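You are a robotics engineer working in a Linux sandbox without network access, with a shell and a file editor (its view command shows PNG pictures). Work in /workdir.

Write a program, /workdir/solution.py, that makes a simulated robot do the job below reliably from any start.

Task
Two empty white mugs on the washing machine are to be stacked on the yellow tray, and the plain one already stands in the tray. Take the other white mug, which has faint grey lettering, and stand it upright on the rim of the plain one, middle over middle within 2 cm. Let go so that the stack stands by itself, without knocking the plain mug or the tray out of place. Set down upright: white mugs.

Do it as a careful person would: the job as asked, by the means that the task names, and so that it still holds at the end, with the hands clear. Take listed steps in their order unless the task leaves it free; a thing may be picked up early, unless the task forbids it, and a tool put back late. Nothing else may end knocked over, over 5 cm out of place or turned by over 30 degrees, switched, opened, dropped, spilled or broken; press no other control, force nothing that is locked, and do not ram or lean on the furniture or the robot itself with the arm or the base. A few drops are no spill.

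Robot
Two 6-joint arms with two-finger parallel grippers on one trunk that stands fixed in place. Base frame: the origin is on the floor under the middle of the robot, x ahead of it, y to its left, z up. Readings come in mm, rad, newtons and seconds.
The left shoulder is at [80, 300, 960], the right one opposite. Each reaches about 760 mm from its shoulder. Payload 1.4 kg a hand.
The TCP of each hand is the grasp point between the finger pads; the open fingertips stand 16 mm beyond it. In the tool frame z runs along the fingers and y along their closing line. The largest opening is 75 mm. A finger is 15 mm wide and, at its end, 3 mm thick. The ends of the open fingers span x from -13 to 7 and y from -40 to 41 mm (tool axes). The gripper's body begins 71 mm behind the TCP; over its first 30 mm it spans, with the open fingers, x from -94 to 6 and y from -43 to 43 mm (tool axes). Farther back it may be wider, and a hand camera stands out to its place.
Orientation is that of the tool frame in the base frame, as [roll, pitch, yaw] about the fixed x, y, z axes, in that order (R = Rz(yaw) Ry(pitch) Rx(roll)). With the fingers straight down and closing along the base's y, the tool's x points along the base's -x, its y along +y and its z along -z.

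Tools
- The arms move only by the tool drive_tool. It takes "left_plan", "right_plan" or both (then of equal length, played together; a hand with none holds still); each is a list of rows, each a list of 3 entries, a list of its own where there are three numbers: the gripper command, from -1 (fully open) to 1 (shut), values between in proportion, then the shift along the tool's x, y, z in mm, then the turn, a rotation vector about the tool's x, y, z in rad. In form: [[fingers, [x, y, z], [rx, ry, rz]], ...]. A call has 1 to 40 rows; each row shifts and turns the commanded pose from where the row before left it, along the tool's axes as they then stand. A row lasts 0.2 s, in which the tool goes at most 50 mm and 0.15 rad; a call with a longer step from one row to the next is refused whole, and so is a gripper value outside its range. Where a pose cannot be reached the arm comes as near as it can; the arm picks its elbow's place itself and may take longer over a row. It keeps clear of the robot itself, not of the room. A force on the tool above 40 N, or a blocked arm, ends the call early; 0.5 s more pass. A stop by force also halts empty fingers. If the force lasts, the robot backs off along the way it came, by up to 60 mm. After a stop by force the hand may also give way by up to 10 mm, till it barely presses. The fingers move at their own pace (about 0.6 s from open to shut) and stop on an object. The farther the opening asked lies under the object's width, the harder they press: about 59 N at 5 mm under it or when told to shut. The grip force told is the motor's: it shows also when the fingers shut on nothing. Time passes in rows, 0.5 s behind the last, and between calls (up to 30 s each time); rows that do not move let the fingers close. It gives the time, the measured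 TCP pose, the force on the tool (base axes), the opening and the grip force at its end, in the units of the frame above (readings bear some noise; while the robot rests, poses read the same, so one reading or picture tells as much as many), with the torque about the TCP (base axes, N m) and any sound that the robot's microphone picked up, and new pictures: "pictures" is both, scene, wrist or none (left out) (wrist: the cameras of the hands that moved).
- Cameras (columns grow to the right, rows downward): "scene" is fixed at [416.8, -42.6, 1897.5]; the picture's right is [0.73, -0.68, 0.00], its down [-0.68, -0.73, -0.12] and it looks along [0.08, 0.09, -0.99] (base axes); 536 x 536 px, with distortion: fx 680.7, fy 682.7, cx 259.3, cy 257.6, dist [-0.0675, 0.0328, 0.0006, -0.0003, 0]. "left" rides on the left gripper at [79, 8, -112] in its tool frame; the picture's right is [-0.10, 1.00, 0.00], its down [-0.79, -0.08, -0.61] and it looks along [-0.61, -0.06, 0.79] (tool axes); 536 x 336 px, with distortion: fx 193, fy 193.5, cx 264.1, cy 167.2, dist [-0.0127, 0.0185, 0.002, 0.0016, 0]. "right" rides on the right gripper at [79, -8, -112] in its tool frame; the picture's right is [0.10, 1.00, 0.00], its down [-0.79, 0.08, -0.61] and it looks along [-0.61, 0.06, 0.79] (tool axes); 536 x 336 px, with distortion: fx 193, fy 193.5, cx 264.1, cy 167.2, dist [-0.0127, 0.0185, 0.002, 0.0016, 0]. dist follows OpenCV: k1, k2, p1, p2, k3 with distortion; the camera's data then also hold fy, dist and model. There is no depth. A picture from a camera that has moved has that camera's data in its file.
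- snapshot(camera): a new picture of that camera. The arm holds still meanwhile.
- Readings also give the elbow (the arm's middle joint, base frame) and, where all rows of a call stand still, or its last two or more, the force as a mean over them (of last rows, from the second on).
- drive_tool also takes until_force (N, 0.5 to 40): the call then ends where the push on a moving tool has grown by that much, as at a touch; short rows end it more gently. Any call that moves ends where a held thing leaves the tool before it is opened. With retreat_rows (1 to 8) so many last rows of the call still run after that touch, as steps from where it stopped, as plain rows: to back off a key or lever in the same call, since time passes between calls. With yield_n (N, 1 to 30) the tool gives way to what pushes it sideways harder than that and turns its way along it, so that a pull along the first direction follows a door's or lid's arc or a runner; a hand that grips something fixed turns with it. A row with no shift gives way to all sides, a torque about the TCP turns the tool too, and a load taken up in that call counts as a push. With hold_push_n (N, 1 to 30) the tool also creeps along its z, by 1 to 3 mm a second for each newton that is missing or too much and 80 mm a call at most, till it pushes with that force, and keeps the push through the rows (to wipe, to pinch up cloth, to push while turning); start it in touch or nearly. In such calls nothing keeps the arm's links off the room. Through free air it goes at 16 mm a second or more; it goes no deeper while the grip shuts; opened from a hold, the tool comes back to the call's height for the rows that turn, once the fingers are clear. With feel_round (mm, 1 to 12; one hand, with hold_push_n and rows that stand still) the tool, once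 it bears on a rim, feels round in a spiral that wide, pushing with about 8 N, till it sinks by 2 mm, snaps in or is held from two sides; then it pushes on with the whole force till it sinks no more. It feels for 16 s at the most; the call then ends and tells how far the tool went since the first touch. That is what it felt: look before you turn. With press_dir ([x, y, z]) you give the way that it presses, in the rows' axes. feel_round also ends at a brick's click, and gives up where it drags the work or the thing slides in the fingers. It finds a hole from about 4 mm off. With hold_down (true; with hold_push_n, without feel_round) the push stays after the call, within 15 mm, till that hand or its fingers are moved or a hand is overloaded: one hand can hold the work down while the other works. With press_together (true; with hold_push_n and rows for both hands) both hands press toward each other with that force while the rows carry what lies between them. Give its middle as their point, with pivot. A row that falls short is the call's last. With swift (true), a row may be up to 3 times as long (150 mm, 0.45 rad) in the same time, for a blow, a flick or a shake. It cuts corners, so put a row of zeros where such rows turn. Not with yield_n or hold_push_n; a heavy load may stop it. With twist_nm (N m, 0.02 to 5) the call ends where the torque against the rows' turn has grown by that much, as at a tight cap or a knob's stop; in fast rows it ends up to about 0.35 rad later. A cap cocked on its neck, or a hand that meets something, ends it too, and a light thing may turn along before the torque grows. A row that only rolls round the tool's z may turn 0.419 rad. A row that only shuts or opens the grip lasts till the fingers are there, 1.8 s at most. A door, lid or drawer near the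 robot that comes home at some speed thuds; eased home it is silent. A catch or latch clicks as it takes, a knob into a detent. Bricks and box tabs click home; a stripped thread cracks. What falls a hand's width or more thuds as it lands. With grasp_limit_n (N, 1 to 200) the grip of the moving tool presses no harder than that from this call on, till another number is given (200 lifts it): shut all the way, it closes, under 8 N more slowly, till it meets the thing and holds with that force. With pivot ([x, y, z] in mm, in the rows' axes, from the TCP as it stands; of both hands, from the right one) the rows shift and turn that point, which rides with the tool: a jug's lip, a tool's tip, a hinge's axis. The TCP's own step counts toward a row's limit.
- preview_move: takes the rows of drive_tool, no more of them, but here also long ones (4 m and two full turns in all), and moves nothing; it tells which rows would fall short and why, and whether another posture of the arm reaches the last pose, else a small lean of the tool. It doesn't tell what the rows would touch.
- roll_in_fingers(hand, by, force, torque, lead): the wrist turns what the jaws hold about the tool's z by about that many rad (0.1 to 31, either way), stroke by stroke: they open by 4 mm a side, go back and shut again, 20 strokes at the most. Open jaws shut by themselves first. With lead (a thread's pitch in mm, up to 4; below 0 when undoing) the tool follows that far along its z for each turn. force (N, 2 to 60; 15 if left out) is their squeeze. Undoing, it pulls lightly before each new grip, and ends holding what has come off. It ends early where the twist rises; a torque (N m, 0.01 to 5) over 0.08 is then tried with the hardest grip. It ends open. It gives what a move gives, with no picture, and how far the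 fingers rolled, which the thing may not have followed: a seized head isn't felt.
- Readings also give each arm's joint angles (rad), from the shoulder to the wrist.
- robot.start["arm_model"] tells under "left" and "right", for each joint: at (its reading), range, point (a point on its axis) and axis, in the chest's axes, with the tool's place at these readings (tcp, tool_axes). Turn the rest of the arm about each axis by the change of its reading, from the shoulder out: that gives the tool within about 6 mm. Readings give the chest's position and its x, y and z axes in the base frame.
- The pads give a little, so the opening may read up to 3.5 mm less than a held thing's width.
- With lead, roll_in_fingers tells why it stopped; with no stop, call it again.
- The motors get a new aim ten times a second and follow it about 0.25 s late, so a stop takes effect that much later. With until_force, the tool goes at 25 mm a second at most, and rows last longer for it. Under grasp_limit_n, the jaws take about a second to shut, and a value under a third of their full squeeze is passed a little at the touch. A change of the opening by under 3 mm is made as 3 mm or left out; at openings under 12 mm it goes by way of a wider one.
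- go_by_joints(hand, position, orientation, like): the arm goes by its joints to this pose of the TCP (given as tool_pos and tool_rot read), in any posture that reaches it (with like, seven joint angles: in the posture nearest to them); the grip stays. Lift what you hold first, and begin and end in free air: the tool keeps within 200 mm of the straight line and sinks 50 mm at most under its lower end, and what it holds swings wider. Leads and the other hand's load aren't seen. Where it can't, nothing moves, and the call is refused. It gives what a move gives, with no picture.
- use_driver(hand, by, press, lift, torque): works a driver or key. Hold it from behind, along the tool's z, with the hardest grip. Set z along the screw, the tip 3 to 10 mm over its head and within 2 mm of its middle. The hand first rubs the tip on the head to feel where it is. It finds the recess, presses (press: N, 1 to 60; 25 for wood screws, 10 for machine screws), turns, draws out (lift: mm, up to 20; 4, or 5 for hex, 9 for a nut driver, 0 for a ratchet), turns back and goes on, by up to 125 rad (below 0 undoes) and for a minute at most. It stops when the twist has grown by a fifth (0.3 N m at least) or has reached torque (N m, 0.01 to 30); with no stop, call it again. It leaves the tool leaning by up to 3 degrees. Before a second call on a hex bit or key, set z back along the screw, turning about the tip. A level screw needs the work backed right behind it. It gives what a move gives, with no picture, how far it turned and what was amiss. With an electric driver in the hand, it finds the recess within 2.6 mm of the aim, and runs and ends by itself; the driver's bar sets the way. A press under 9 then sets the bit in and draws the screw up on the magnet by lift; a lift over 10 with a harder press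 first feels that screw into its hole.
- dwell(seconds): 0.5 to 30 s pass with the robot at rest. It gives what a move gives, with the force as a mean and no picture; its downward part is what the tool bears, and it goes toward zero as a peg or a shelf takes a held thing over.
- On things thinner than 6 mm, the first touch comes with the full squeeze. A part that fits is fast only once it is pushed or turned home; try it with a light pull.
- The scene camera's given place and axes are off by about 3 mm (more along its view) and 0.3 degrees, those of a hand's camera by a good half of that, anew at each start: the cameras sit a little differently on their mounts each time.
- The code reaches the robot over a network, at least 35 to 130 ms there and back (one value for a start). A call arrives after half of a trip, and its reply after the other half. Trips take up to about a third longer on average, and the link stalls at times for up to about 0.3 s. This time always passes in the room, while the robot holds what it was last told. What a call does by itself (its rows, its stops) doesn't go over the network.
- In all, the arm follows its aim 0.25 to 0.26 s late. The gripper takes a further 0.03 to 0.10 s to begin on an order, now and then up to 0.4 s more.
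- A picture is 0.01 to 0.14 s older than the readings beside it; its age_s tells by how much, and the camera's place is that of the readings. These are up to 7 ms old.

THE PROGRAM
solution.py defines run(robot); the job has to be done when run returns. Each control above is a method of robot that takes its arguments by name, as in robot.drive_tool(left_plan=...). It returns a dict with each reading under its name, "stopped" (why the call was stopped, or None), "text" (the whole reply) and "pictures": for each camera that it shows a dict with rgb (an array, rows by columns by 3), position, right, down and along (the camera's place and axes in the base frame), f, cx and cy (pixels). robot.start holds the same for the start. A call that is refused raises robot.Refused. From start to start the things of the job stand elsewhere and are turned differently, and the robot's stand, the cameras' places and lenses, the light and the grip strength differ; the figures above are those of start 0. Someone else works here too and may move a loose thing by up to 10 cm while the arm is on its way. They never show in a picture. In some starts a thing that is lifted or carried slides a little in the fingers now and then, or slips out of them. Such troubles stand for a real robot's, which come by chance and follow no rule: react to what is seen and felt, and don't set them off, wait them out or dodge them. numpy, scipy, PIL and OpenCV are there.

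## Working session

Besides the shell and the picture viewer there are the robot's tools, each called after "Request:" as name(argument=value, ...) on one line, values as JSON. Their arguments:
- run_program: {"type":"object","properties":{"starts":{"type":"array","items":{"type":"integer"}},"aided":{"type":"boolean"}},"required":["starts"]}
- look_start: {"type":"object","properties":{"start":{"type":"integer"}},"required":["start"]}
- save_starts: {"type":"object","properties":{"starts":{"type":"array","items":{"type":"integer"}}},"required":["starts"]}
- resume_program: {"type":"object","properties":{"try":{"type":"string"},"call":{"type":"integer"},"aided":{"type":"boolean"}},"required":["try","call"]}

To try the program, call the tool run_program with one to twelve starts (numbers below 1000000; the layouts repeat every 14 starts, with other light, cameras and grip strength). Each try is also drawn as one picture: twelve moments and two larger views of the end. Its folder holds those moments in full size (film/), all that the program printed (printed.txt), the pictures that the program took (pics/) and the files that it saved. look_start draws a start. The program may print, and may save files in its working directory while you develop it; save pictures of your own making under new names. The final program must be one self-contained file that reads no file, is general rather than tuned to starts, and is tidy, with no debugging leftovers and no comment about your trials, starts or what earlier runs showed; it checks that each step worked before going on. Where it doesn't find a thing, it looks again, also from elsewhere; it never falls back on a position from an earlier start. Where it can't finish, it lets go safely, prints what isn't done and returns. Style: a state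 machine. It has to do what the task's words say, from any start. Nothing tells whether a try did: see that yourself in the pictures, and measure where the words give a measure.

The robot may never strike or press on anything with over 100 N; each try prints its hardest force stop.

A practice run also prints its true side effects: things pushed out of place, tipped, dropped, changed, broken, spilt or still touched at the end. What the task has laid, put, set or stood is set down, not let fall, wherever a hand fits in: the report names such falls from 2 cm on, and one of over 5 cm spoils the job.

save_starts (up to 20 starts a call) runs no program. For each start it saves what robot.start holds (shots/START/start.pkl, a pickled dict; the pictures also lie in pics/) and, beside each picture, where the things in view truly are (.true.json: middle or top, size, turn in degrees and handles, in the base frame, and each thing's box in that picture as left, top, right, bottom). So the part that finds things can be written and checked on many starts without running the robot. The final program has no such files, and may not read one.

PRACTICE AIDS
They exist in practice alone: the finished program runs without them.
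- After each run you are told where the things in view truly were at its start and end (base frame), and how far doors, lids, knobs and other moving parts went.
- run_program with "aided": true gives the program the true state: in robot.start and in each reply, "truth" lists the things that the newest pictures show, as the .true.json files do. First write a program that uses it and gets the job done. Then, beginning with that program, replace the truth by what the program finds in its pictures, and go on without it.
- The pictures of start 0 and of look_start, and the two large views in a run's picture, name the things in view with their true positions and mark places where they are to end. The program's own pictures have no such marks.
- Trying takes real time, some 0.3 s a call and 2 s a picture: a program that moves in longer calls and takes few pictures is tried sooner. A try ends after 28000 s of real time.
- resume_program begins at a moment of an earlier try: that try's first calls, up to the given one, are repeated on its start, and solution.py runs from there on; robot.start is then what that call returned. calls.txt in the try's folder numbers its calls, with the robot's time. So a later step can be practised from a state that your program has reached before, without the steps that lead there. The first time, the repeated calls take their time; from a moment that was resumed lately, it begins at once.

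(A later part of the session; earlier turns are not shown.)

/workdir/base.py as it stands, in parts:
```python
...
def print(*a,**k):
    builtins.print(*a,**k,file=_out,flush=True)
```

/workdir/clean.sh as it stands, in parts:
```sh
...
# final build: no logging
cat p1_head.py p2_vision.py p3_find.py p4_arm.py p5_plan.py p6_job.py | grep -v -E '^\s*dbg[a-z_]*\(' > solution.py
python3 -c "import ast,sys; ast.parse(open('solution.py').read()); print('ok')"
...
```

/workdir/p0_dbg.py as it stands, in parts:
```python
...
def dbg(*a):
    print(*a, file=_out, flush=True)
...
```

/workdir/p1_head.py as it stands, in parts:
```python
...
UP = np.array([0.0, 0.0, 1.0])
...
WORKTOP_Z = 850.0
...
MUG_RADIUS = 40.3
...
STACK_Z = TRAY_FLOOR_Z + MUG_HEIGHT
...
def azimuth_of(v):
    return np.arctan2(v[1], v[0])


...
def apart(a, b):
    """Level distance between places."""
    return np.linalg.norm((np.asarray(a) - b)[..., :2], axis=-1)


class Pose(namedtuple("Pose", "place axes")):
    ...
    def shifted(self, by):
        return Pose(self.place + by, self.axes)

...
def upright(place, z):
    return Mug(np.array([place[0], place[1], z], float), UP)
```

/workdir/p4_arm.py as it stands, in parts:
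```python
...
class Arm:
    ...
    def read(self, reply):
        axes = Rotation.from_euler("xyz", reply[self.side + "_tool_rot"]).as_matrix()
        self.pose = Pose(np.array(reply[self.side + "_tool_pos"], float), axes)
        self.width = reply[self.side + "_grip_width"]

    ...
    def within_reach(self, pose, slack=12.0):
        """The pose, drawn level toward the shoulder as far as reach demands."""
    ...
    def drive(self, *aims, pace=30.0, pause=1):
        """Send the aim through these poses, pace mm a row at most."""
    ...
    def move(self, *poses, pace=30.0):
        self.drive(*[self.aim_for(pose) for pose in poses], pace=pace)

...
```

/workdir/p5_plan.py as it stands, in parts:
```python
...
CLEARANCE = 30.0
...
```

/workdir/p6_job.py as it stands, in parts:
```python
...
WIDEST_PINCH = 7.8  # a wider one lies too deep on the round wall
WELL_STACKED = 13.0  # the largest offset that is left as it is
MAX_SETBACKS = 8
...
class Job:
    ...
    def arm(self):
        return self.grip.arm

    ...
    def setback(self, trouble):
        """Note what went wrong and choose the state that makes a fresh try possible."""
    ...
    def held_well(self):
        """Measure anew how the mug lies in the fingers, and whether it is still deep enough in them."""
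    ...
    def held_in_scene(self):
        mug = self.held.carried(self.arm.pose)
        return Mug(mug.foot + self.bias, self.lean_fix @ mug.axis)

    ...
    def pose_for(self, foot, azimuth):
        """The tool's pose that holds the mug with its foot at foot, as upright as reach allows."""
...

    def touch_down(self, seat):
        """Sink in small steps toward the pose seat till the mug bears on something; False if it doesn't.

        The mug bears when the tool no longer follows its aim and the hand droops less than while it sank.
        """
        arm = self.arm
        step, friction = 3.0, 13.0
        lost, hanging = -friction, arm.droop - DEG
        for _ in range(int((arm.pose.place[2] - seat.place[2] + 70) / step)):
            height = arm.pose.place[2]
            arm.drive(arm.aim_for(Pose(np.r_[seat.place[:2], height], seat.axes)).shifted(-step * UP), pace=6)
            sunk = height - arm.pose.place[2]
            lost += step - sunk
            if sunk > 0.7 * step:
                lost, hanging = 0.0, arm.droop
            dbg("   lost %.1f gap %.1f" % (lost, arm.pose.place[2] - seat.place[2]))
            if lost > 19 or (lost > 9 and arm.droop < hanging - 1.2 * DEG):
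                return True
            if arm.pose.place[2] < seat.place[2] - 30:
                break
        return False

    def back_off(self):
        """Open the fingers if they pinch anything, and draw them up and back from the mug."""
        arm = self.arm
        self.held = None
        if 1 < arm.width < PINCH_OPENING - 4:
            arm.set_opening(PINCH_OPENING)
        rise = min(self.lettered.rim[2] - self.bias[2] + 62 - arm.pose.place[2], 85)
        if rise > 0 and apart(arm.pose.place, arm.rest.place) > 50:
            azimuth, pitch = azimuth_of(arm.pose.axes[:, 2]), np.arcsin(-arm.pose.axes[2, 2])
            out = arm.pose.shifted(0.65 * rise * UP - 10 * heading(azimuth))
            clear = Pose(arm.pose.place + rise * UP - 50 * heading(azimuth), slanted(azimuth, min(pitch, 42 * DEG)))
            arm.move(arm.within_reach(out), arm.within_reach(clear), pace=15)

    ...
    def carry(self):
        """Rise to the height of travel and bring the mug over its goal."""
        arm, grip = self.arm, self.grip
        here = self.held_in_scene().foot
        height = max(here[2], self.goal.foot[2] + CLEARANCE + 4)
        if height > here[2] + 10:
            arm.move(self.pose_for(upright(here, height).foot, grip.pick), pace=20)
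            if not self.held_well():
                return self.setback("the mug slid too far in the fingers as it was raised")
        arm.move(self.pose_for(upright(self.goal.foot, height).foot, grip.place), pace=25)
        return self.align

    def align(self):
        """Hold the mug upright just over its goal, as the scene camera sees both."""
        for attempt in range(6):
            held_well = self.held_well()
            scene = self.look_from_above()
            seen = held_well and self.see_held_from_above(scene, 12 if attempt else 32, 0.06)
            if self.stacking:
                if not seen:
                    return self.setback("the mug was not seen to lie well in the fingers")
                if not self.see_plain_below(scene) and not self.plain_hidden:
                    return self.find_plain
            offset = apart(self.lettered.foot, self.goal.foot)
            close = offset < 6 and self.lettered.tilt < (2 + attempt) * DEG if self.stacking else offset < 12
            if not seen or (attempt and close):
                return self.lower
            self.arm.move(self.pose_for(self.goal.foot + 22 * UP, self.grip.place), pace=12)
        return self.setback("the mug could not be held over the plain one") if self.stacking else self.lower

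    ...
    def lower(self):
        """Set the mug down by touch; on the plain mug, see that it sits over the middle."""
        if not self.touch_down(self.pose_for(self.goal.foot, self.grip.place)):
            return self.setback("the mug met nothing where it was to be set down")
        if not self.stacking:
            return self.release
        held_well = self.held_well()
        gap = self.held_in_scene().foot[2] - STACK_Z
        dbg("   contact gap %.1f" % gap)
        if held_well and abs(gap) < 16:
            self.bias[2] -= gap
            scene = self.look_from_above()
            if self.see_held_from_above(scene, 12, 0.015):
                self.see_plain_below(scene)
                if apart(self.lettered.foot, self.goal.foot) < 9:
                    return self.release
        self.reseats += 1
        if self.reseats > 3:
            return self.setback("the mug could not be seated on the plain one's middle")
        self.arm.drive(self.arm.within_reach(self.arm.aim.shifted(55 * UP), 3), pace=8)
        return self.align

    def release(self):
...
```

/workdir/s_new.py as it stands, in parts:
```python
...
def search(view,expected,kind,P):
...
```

View /workdir/runs/024_start58/film.png

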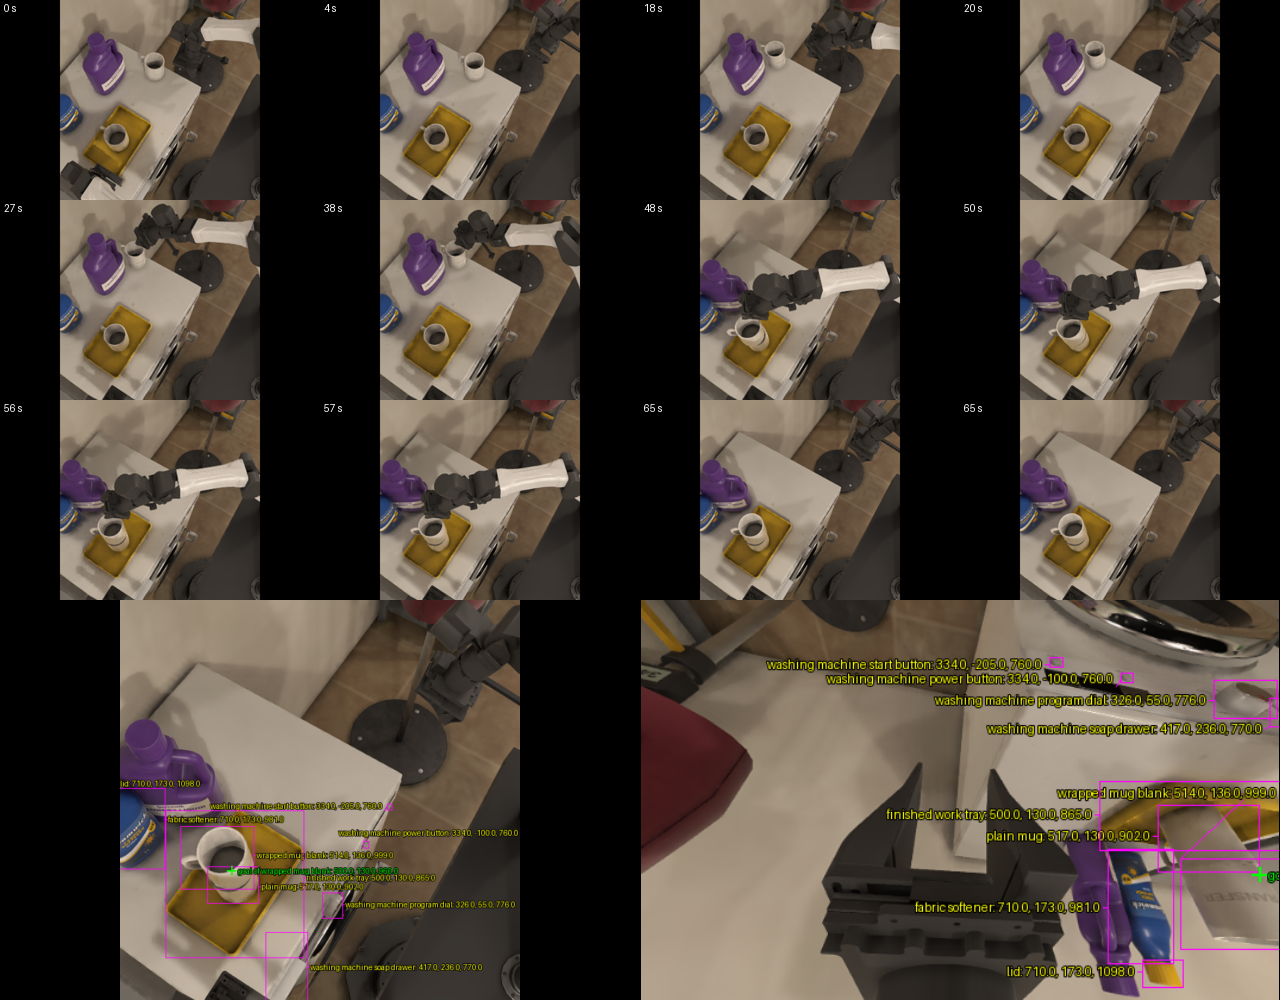

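```bash
cd /workdir && grep -n "" runs/024_start67/out.txt | sed -n '28,150p' | grep -v "   lost" | cut -c1-168 | sed 's/  */ /g' | head -95
```

```text
28: mv l 22.1 [575.8 -54.9 939.7] lag [-0.3 2.7 -7.3] [0.2 0.7 0.4] F [-6.5 0.1 0.3] w 43.9 slack 47 
29: pic 4 left wrapp [555 -87 850] yaw 0 tilt 0 plain [600 180 854] yaw 0 tilt 0
30: fit hand [550.8 -83.3 850.9] d [ 0.7 0.7 -1. ] lean [1.3 0.6] match 0.63 seen 0.83
31: straddle miss [ 0.2 -2. -0.3]
32: bias [ 5.6 -5.6 -0.9] [1.3 0.6]
33:STATE pinch
34: mv l 24.4 [576.2 -54.3 939.8] lag [-0.3 2. -7.4] [0.1 0.8 0.4] F [-4.2 -0.6 0.3] w 7.4 slack 47 
35: pic 5 left wrapp [553 -87 851] yaw -3 tilt 0 plain [600 180 854] yaw 0 tilt 0
36: fit hand [549.8 -83.6 851.6] d [-1.6 -1. 0.6] lean [0.8 1.5] match 0.61 seen 0.82
37: held [ -5.5 -36.5 7.9] [-1.2 0.6] depth 7.7
38:STATE lift
39: mv l 27.1 [570.2 -49.3 969.7] lag [10.5 1.3 38.7] [ 0. -6. 0.3] F [-9.1 -0.4 -6.7] w 6.7 slack 31 
40: pic 6 left wrapp [547 -82 878] yaw -1 tilt 1 plain [600 180 854] yaw 0 tilt 0
41: fit hand [544.3 -78.7 882.1] d [ 4. -2.6 0.4] lean [0.9 0.3] match 0.53 seen 0.85
42: held [ -4.3 -37.8 8.5] [-3.2 -0.2] depth 8.8
43:STATE carry
44: mv l 29.5 [ 566.1 -45.5 1076.2] lag [ 4. 1.2 41.1] [-0.5 -6.3 0.3] F [-9.2 -0.9 -9. ] w 6.7 slack 15 
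45: pic 7 left wrapp [548 -81 987] yaw 0 tilt 7 plain [600 180 854] yaw 0 tilt 0
46: fit hand [550.1 -80.2 988. ] d [ 0.3 1.2 -0.7] lean [-5.1 3.7] match 0.59 seen 0.84
47: held [ -3.6 -37.5 7.9] [-2.6 -0.7] depth 8.5
48: mv l 33.0 [ 604.5 223.4 1084.6] lag [ 6.4 -1.4 30.4] [-0.7 -5. -0.1] F [-0.7 -0.1 -5. ] w 5.3 slack 31 
49:STATE align
50: pic 8 left wrapp [605 184 993] yaw 24 tilt 6 plain [600 180 854] yaw 0 tilt 0
51: fit hand [605.5 183.2 992.7] d [ 9.7 -2.8 -3.7] lean [-5.5 2.5] match 0.55 seen 0.90
52: held [ -3.3 -36.9 3.6] [-8.4 0.4] depth 3.8
53: pic 9 scene wrapp [605 184 993] yaw 24 tilt 6 plain [600 180 854] yaw 0 tilt 0
54: fit above [610.8 181.4 991.7] d [-0.3 3.8 -0.1] lean [-6.3 1.1] match 0.69 seen 0.74
55: off goal [ 9.5 3.8 40.7] bias [ 5.2 -1.8 -0.9]
56: fit below [601.2 177.5 854. ] d [-0.1 -0.2 0. ] lean [0. 0.] match 0.78 seen 0.71
57: mv l 36.1 [ 602.5 219.8 1076.2] lag [ 9.5 -3.1 20.3] [-0.6 -4.2 -0.2] F [-7.7 1.1 -8.3] w 5.3 slack 15 
58: pic 10 left wrapp [600 183 984] yaw 24 tilt 1 plain [600 180 854] yaw 0 tilt 0
59: fit hand [596.1 180.7 984.4] d [ 1.5 -0.4 0.3] lean [-0.5 1.5] match 0.54 seen 0.90
60: held [ -2.4 -37.4 4.1] [-8.7 0.2] depth 4.2
61: pic 11 scene wrapp [600 183 984] yaw 24 tilt 1 plain [600 180 854] yaw 0 tilt 0
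62: fit above [601.2 181. 983.4] d [-0.2 2.1 -0. ] lean [-1. 0.1] match 0.63 seen 0.75
63: off goal [ 0. 3.5 32.4] bias [ 5.1 0.3 -0.9]
64: fit below [601.1 177.4 854. ] d [-0. -0. 0.] lean [-0. 0.] match 0.79 seen 0.57
65:STATE lower
66: mv l 38.5 [ 605. 216.3 1075. ] lag [ 8.7 -3.6 18.5] [-0.6 -3.7 -0.1] F [-7.6 1.1 -6.6] w 5.3 slack 11 
68: mv l 39.6 [ 604.5 215.2 1074.5] lag [ 8.2 -2.8 16. ] [-0.7 -3.4 0. ] F [ 1. 0.8 -0.8] w 5.3 slack 12 
70: mv l 40.7 [ 603.3 215.3 1068.6] lag [ 9. -2. 18.9] [-0.7 -4. 0.1] F [-7.7 0. -7.1] w 5.3 slack 13 
72: mv l 41.7 [ 605.9 215.3 1056.6] lag [ 7.1 -1.6 27.9] [-0.6 -5. 0.3] F [11.9 1. 3.3] w 5.1 slack 17 
74: mv l 42.8 [ 603.7 215.5 1050.9] lag [ 7.5 -1. 30.6] [-0.4 -5.7 0.1] F [7. 0.3 1.2] w 5.1 slack 24 
76: mv l 43.8 [ 603.8 216.3 1049.9] lag [ 7.8 -1.2 28.6] [-0.2 -5.4 -0.2] F [7.3 0.3 0.8] w 5.1 slack 29 
78: mv l 44.9 [ 604. 215.9 1049.5] lag [ 8. -1.1 26. ] [-0.1 -5.1 -0.3] F [ 3.5 0. -0.9] w 5.1 slack 29 
80: mv l 46.0 [ 604.7 215.4 1049.3] lag [ 7.3 -0.6 23.2] [-0.1 -4.3 -0.4] F [-3.1 -0.2 -4.5] w 5.1 slack 29 
82: mv l 47.0 [ 603.4 216.1 1049.4] lag [ 8.1 -0.6 20.1] [-0.3 -3.9 -0.3] F [-1.5 0.7 -1.9] w 5.1 slack 29 
84: pic 12 left wrapp [604 178 955] yaw 23 tilt 6 plain [600 180 854] yaw 0 tilt 0
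85: fit hand [604.5 176.5 954. ] d [ 8.5 -0.9 -3.5] lean [-4.7 1.2] match 0.56 seen 0.93
86: held [ -1.3 -38.2 0.4] [-13.4 -0.5] depth 1.0
87: contact gap 2.1
88: pic 13 scene wrapp [604 178 955] yaw 23 tilt 6 plain [600 180 854] yaw 0 tilt 0
89: fit above [611.7 176.4 951. ] d [ 2.1 -0.4 -0. ] lean [-6.1 0.6] match 0.69 seen 0.78
90: off goal [10.5 -1.1 -0. ] bias [ 7.2 -0.1 -3. ]
91: fit below [601. 177.6 854. ] d [-0.1 0.2 0. ] lean [-0. 0.] match 0.82 seen 0.46
92: mv l 50.7 [ 588.9 218.4 1107.4] lag [ 7.7 -0.6 17.1] [-0.4 -3.7 -0.1] F [-6.4 0. -7.1] w 5.1 slack 4 
93:STATE align
94: pic 14 left wrapp [590 180 1014] yaw 23 tilt 7 plain [600 180 854] yaw 0 tilt 0
95: fit hand [ 591.1 178.4 1013. ] d [ 0.8 -0.5 1. ] lean [-5.7 1.9] match 0.55 seen 0.96
96: held [ -2. -37.6 1.1] [-14.3 0.1] depth 1.6
97: pic 15 scene wrapp [590 180 1014] yaw 23 tilt 7 plain [600 180 854] yaw 0 tilt 0
98: fit above [ 596.9 178.9 1009.9] d [-1.4 0.6 -0. ] lean [-6.3 0.7] match 0.64 seen 0.79
99: off goal [-4.1 1.3 58.9] bias [ 5.8 0.5 -3. ]
100: fit below [601.3 177.4 854. ] d [ 0.3 -0.2 0. ] lean [-0. 0.] match 0.77 seen 0.68
101: mv l 53.8 [ 598. 216.6 1073.2] lag [ 8.6 -0.5 16.5] [-0.7 -3.7 0. ] F [ 3.2 1.7 -0.3] w 5.1 slack 5 
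102: pic 16 left wrapp [597 179 978] yaw 23 tilt 3 plain [600 180 854] yaw 0 tilt 0
103: fit hand [595.4 177.4 978.5] d [ 0.6 -0. 0. ] lean [-2.7 1.4] match 0.53 seen 0.96
104: held [ -1.8 -37.5 1.2] [-14.6 0.1] depth 1.5
105: pic 17 scene wrapp [597 179 978] yaw 23 tilt 3 plain [600 180 854] yaw 0 tilt 0
106: fit above [600.8 177.8 975.5] d [-0.4 -0.1 0. ] lean [-3.4 0.4] match 0.70 seen 0.79
107: off goal [-0.5 0.4 24.5] bias [ 5.4 0.4 -3. ]
108: fit below [601. 177.3 854. ] d [-0.4 -0.1 0. ] lean [-0. 0.] match 0.80 seen 0.47
109: mv l 56.1 [ 599.1 216.7 1065.4] lag [ 6.6 -1.2 24.6] [-0.8 -4.6 0.1] F [ 3.5 0.9 -0.9] w 5.1 slack 8 
110: pic 18 left wrapp [597 179 970] yaw 23 tilt 3 plain [600 180 854] yaw 0 tilt 0
111: fit hand [598. 176.1 970.9] d [ 2. -1.5 0.3] lean [-3.1 1.6] match 0.56 seen 1.00
112: held [ -1. -38.5 1.6] [-15.3 0.2] depth 1.7
113: pic 19 scene wrapp [597 179 970] yaw 23 tilt 3 plain [600 180 854] yaw 0 tilt 0
114: fit above [600.6 177.5 967.9] d [-2.8 1. -0. ] lean [-2.9 0.3] match 0.70 seen 0.79
115: off goal [-0.4 0.2 16.9] bias [ 2.6 1.4 -3. ]
116: fit below [601.2 177.3 854. ] d [0.2 0.1 0. ] lean [-0. 0.] match 0.78 seen 0.34
117:STATE lower
118: mv l 58.7 [ 593.2 217.7 1067.7] lag [ 7.2 -1.1 19.3] [-0.8 -3.9 0.2] F [ 1.9 -0.5 -2.3] w 5.1 slack 7 
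120: mv l 59.8 [ 592.9 217.7 1069.2] lag [ 8.1 -1. 14.8] [-0.8 -3.6 0.1] F [-6. 0.3 -5.9] w 5.1 slack 5 
122: mv l 60.8 [ 593. 217.7 1055.7] lag [ 5.9 -0.9 25.3] [-0.8 -4.5 0.1] F [ 4.8 0. -1.1] w 5.1 slack 7 
124: mv l 62.1 [ 601.3 216.1 1057.7] lag [ 7.3 -0.4 20.3] [-0.8 -4. 0. ] F [-2.7 0.4 -4.9] w 5.1 slack 5 
126: mv l 63.1 [ 600.1 216.5 1055.1] lag [ 6.9 -0.2 19.9] [-0.8 -4. -0. ] F [ 4. -0.8 -0.2] w 4.8 slack 6 
128: mv l 64.1 [ 600.2 217.2 1054.8] lag [ 9.5 -0.8 17.2] [-0.8 -4. -0. ] F [-0.7 -0.5 -2.5] w 4.6 slack 6 
130: mv l 65.2 [ 601.2 216.5 1053.6] lag [11. -0.7 15.4] [-0.8 -4. -0.1] F [-6.3 -0.2 -6. ] w 4.6 slack 6 
132: mv l 66.3 [ 603.4 216. 1054.4] lag [10.2 -0.6 11.6] [-0.8 -3.5 -0.1] F [ 0.8 0.6 -1.5] w 4.6 slack 7 
134: mv l 67.3 [ 604.5 215.9 1052. ] lag [ 8.4 -0.4 11. ] [-0.6 -3.1 -0.1] F [-3.6 1. -3.2] w 4.6 slack 7 
136: mv l 68.4 [ 605.5 214.9 1051.6] lag [5.4 0.5 8.4] [-0.3 -2. 0. ] F [5.2 0.5 1.8] w 4.6 slack 8 
138: mv l 69.4 [ 604.5 215. 1051.8] lag [3.4 1.5 5.2] [-0. -1.2 0.2] F [3.3 0.3 1.3] w 4.6 slack 8 
140: mv l 70.5 [ 603.9 215.9 1051.3] lag [2.2 1.8 2.7] [ 0.2 -0.9 0.3] F [0.1 0.1 0.4] w 4.6 slack 8 
142: mv l 71.6 [ 603.4 216.1 1051.1] lag [ 1.5 1.8 -0.1] [ 0.4 -0.3 0.3] F [ 4.8 -0.9 2.2] w 4.6 slack 9 
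144: pic 20 left wrapp [604 176 954] yaw 24 tilt 5 plain [600 180 854] yaw 0 tilt 0
```

```bash
cd /workdir && grep -n "" runs/024_start67/out.txt | sed -n '145,215p' | grep -v -E "   lost|fit below|fit hand" | cut -c1-150 | sed 's/  */ /g' | head -42
```

```text
146: held [ -0.4 -38.1 -1.6] [-16.8 0.3] depth -1.6
147: contact gap -0.3
148: mv l 74.8 [ 562.2 223.2 1083.7] lag [ 4.3 1. 22.3] [-0.2 -4.4 0.1] F [8. 0.8 0. ] w 3.9 slack 4 
149:STATE align
150: pic 21 left wrapp [563 186 980] yaw 21 tilt 3 plain [579 182 854] yaw -2 tilt 0
152: held [ 1.7 -37.7 -6.2] [-19.3 -0.1] depth -6.4
153: pic 22 scene wrapp [563 186 980] yaw 21 tilt 3 plain [579 182 854] yaw -2 tilt 0
154:SETBACK the mug was not seen to lie well in the fingers
155:STATE put_back
156: mv l 77.0 [ 556.3 225.9 1101.4] lag [ 4.7 0.4 25.6] [-0.8 -5.1 -0.1] F [ 0.5 -0. -4.1] w 3.9 slack 6 
157: mv l 81.9 [ 548.7 -37.9 1005.8] lag [14. -0.6 21.7] [-0.5 -4.9 -0.2] F [-1.4 1.1 -2. ] w 3.9 slack 28 
158:STATE align
159: pic 23 left wrapp [541 -79 906] yaw -5 tilt 15 plain [579 182 854] yaw -2 tilt 0
161: held [ 3.5 -39.2 -6.3] [-20.3 0.2] depth -7.3
162: pic 24 scene wrapp [541 -79 906] yaw -5 tilt 15 plain [579 182 854] yaw -2 tilt 0
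163:STATE lower
164: mv l 85.4 [558.1 -43.1 999.6] lag [10.3 -1.1 24.9] [-0.5 -4.7 -0. ] F [-13.7 -0.1 -7.2] w 3.9 slack 6 
166: mv l 86.5 [556.8 -43.1 986.3] lag [10.6 -0.9 35.2] [-0.6 -5.6 0.2] F [-10.2 0.3 -7.9] w 3.9 slack 7 
168: mv l 87.6 [559.5 -45.4 986. ] lag [10.4 -0.4 32.5] [-0.4 -5.7 0.2] F [ 5.4 -0.9 -1.5] w 3.9 slack 9 
170: mv l 88.7 [559. -44.7 981. ] lag [11. -0.1 34.5] [-0.2 -6. 0. ] F [ 3.3 0.1 -2.6] w 3.9 slack 11 
172: mv l 89.7 [559.8 -45.2 977.3] lag [10.7 0.1 35.2] [-0.3 -6.1 -0.2] F [ 8.3 0.9 -0.2] w 3.9 slack 14 
174: mv l 90.9 [559.9 -44.5 973.9] lag [10.7 -0.4 35.6] [-0.2 -6.1 -0.3] F [17. -0. 0.7] w 3.9 slack 15 
176: mv l 92.0 [558.3 -45.1 970.5] lag [11.7 0.6 36. ] [-0.1 -6.1 -0.2] F [-3.4 0.2 -4.6] w 3.9 slack 17 
178: mv l 93.1 [560.6 -44.7 969.2] lag [10.9 -0.1 34.3] [-0.4 -5.6 0.1] F [ 9. 0.6 -1. ] w 3.9 slack 17 
180: mv l 94.1 [560. -45. 968.5] lag [10.6 -0.2 32. ] [-0.7 -5.2 0.2] F [ 3.5 -0.5 -3. ] w 3.9 slack 17 
182: mv l 95.2 [558.9 -43.9 971.8] lag [11.7 -0.5 25.7] [-0.8 -5.2 0.4] F [ 6.2 0.2 -1.6] w 3.9 slack 18 
184: mv l 96.2 [559.5 -45.2 972.1] lag [11.6 -0.1 22.4] [-0.6 -4.8 0.3] F [ 1.7 0.1 -1.1] w 3.9 slack 18 
186:STATE release
187: mv l 97.9 [566.4 -50.4 978.6] lag [ 3. 0.2 15.9] [-0.6 -2.3 0.2] F [5.6 1. 0.1] w 43.9 slack 18 
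188:STATE withdraw
189: mv l 99.7 [ 528.3 -23.8 1021. ] lag [-0.5 0.4 7. ] [-0. -0.9 -0.2] F [-3.3 0.2 -3.4] w 43.9 slack 48 
190: mv l 103.0 [ 310.3 329.6 1012.2] lag [-0.8 0.8 -0.2] [-0.2 0.4 0.1] F [ 0.7 -1.7 0.6] w 43.9 slack 155 
191:STATE survey
192: pic 25 scene wrapp [553 -91 850] yaw -6 tilt 0 plain [579 182 854] yaw -2 tilt 0
193: survey [582.5 180.8 850. ] [554.1 -93.1 850. ]
194:STATE plan
195: plan handle -6 [580.8 179.6 951. ] left 1 [ 42. -24.8 1.3]
196:STATE approach
197: mv l 109.4 [ 527.7 -39.5 1014.4] lag [0.3 0.7 3.9] [ 0.3 -0.7 -0.2] F [ 5.6 -0.2 1.3] w 43.9 slack 32 
198: pic 26 left wrapp [553 -91 850] yaw -6 tilt 0 plain [579 182 854] yaw -2 tilt 0
200:STATE straddle
201: mv l 111.4 [554. -56.3 993.2] lag [ 1.2 3.7 -4.7] [-0.3 0.4 -0. ] F [-6.9 -0.5 -2.7] w 43.9 slack 16 
```

```bash
cd /workdir && cp p6_job.py bak/p6_v4.py && python3 - <<'EOF'
s=open('p6_job.py').read()
def rep(a,b):
    global s
    assert s.count(a)==1,(s.count(a),a)
    s=s.replace(a,b)
rep('''    def touch_down(self, seat):''','''    def in_front(self, place, z):
        """The place at height z, no farther back than the tray: tall things stand behind that."""
        return np.array([min(place[0], self.plain.foot[0] + 15), place[1], z])

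    def touch_down(self, seat):''')
rep('''        height = max(here[2], self.goal.foot[2] + CLEARANCE + 4)
        if height > here[2] + 10:
            arm.move(self.pose_for(upright(here, height).foot, grip.pick), pace=20)
            if not self.held_well():
                return self.setback("the mug slid too far in the fingers as it was raised")
''','''        height = max(here[2], self.goal.foot[2] + CLEARANCE + 4)
        if height > here[2] + 10:
            arm.move(self.pose_for(upright(here, height).foot, grip.pick),
                     self.pose_for(self.in_front(here, height), grip.pick), pace=20)
            if not self.held_well():
                return self.setback("the mug slid too far in the fingers as it was raised")
''')
rep('''        held_well = self.held_well()
        gap = self.held_in_scene().foot[2] - STACK_Z
        dbg("   contact gap %.1f" % gap)
        if held_well and abs(gap) < 16:
''','''        firm = self.held_well() and self.arm.width > FIRM_PINCH
        gap = self.held_in_scene().foot[2] - STACK_Z
        dbg("   contact gap %.1f" % gap)
        if abs(gap) < 16:
''')
rep('''                if apart(self.lettered.foot, self.goal.foot) < 9:
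''','''                if apart(self.lettered.foot, self.goal.foot) < (10 if firm else WELL_STACKED + 2):
''')
rep('''        self.arm.drive(self.arm.within_reach(self.arm.aim.shifted(55 * UP), 3), pace=8)
        return self.align
''','''        self.take_up(self.grip.place)
        return self.align
''')
rep('''    def back_off(self):''','''    def take_up(self, azimuth):
        """Raise the mug straight off what it bears on."""
        self.arm.move(self.pose_for(self.held_in_scene().foot + 55 * UP, azimuth), pace=8)

    def back_off(self):''')
rep('''        arm = self.arm
        here = self.held_in_scene().foot
        if apart(here, self.home.foot) > MUG_RADIUS and apart(here, self.plain.foot) < 150:
            here = upright(here, max(here[2], STACK_Z + CLEARANCE + 15)).foot
            arm.move(self.pose_for(here, self.grip.place), pace=12)
        self.goal, self.grip = upright(self.home.foot, WORKTOP_Z), self.grip._replace(place=self.grip.pick)
        low = WORKTOP_Z + CLEARANCE + 10
        arm.move(self.pose_for(upright(self.goal.foot, max(here[2], low)).foot, self.grip.place),
                 self.pose_for(upright(self.goal.foot, low).foot, self.grip.place), pace=20)
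        return self.align
''','''        arm, grip, home = self.arm, self.grip, self.home.foot
        here = self.held_in_scene().foot
        low = WORKTOP_Z + CLEARANCE + 10
        height, way = max(here[2], low), []
        if apart(here, home) > MUG_RADIUS and self.stacking:
            height = max(height, STACK_Z + CLEARANCE + 15)
            arm.move(self.pose_for(upright(here, height).foot, azimuth_of(arm.pose.axes[:, 2])), pace=12)
            way = [self.in_front(home, height)]
        self.goal, self.grip = upright(home, WORKTOP_Z), grip._replace(place=grip.pick)
        way += [upright(home, height).foot, upright(home, low).foot]
        arm.move(*[self.pose_for(foot, grip.pick) for foot in way], pace=20)
        return self.align
''')
rep('''WELL_STACKED = 13.0''','''FIRM_PINCH = 5.5  # a narrower one has slid out toward the fingertips
WELL_STACKED = 13.0''')
open('p6_job.py','w').write(s)
EOF
python3 - <<'EOF'
import glob,re,numpy as np
E=[]
for f in sorted(glob.glob('/workdir/runs/0*/out.txt')):
    L=open(f).read().split('\n')
    d=[l for l in L if l.startswith('DONE')]
    p=[l for l in L if l.startswith('   pic') and 'wrapp' in l and 'plain' in l]
    if d and p and int(f.split('/')[-2][:3])>=9:
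        w=re.search(r'wrapp \[(.*?)\]',p[-1]).group(1).split();q=re.search(r'plain \[(.*?)\]',p[-1]).group(1).split()
        E.append((float(d[0].split()[1]),np.hypot(float(w[0])-float(q[0]),float(w[1])-float(q[1]))))
E=np.array(E);print(len(E),'measured-true: max',np.abs(E[:,0]-E[:,1]).max().round(1),'true max',E[:,1].max().round(1))
W=[]
for f in sorted(glob.glob('/workdir/runs/02[24]*/out.txt')):
    L=open(f).read().split('\n')
    for i,l in enumerate(L):
        if 'contact gap' in l:
            mv=[x for x in L[:i] if x.startswith('   mv')][-1];h=[x for x in L[:i] if x.startswith('   held')][-1]
            og=[x for x in L[i:i+5] if 'off goal' in x]
            W.append((re.search(r' w ([\d.]+)',mv).group(1),h.split('depth')[1].strip(),og and '%.0f'%np.hypot(*map(float,og[0].split('[')[1].split(']')[0].split()[:2]))))
print(W)
EOF
```

```text
40 measured-true: max 1.7 true max 5.1
[('6.8', '19.1', '2'), ('5.7', '18.8', '1'), ('4.6', '2.6', '10'), ('4.6', '3.9', '2'), ('6.5', '17.9', '1'), ('6.6', '17.3', '1'), ('6.5', '5.7', '2'), ('6.4', '8.8', '4'), ('7.0', '5.9', '4'), ('5.4', '4.4', '2'), ('6.4', '14.2', '3'), ('6.2', '4.4', '2'), ('6.8', '14.2', '3'), ('6.7', '10.5', '2'), ('5.1', '1.0', '11'), ('4.6', '-1.6', []), ('5.3', '10.0', '3'), ('7.0', '8.1', '3')]
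```

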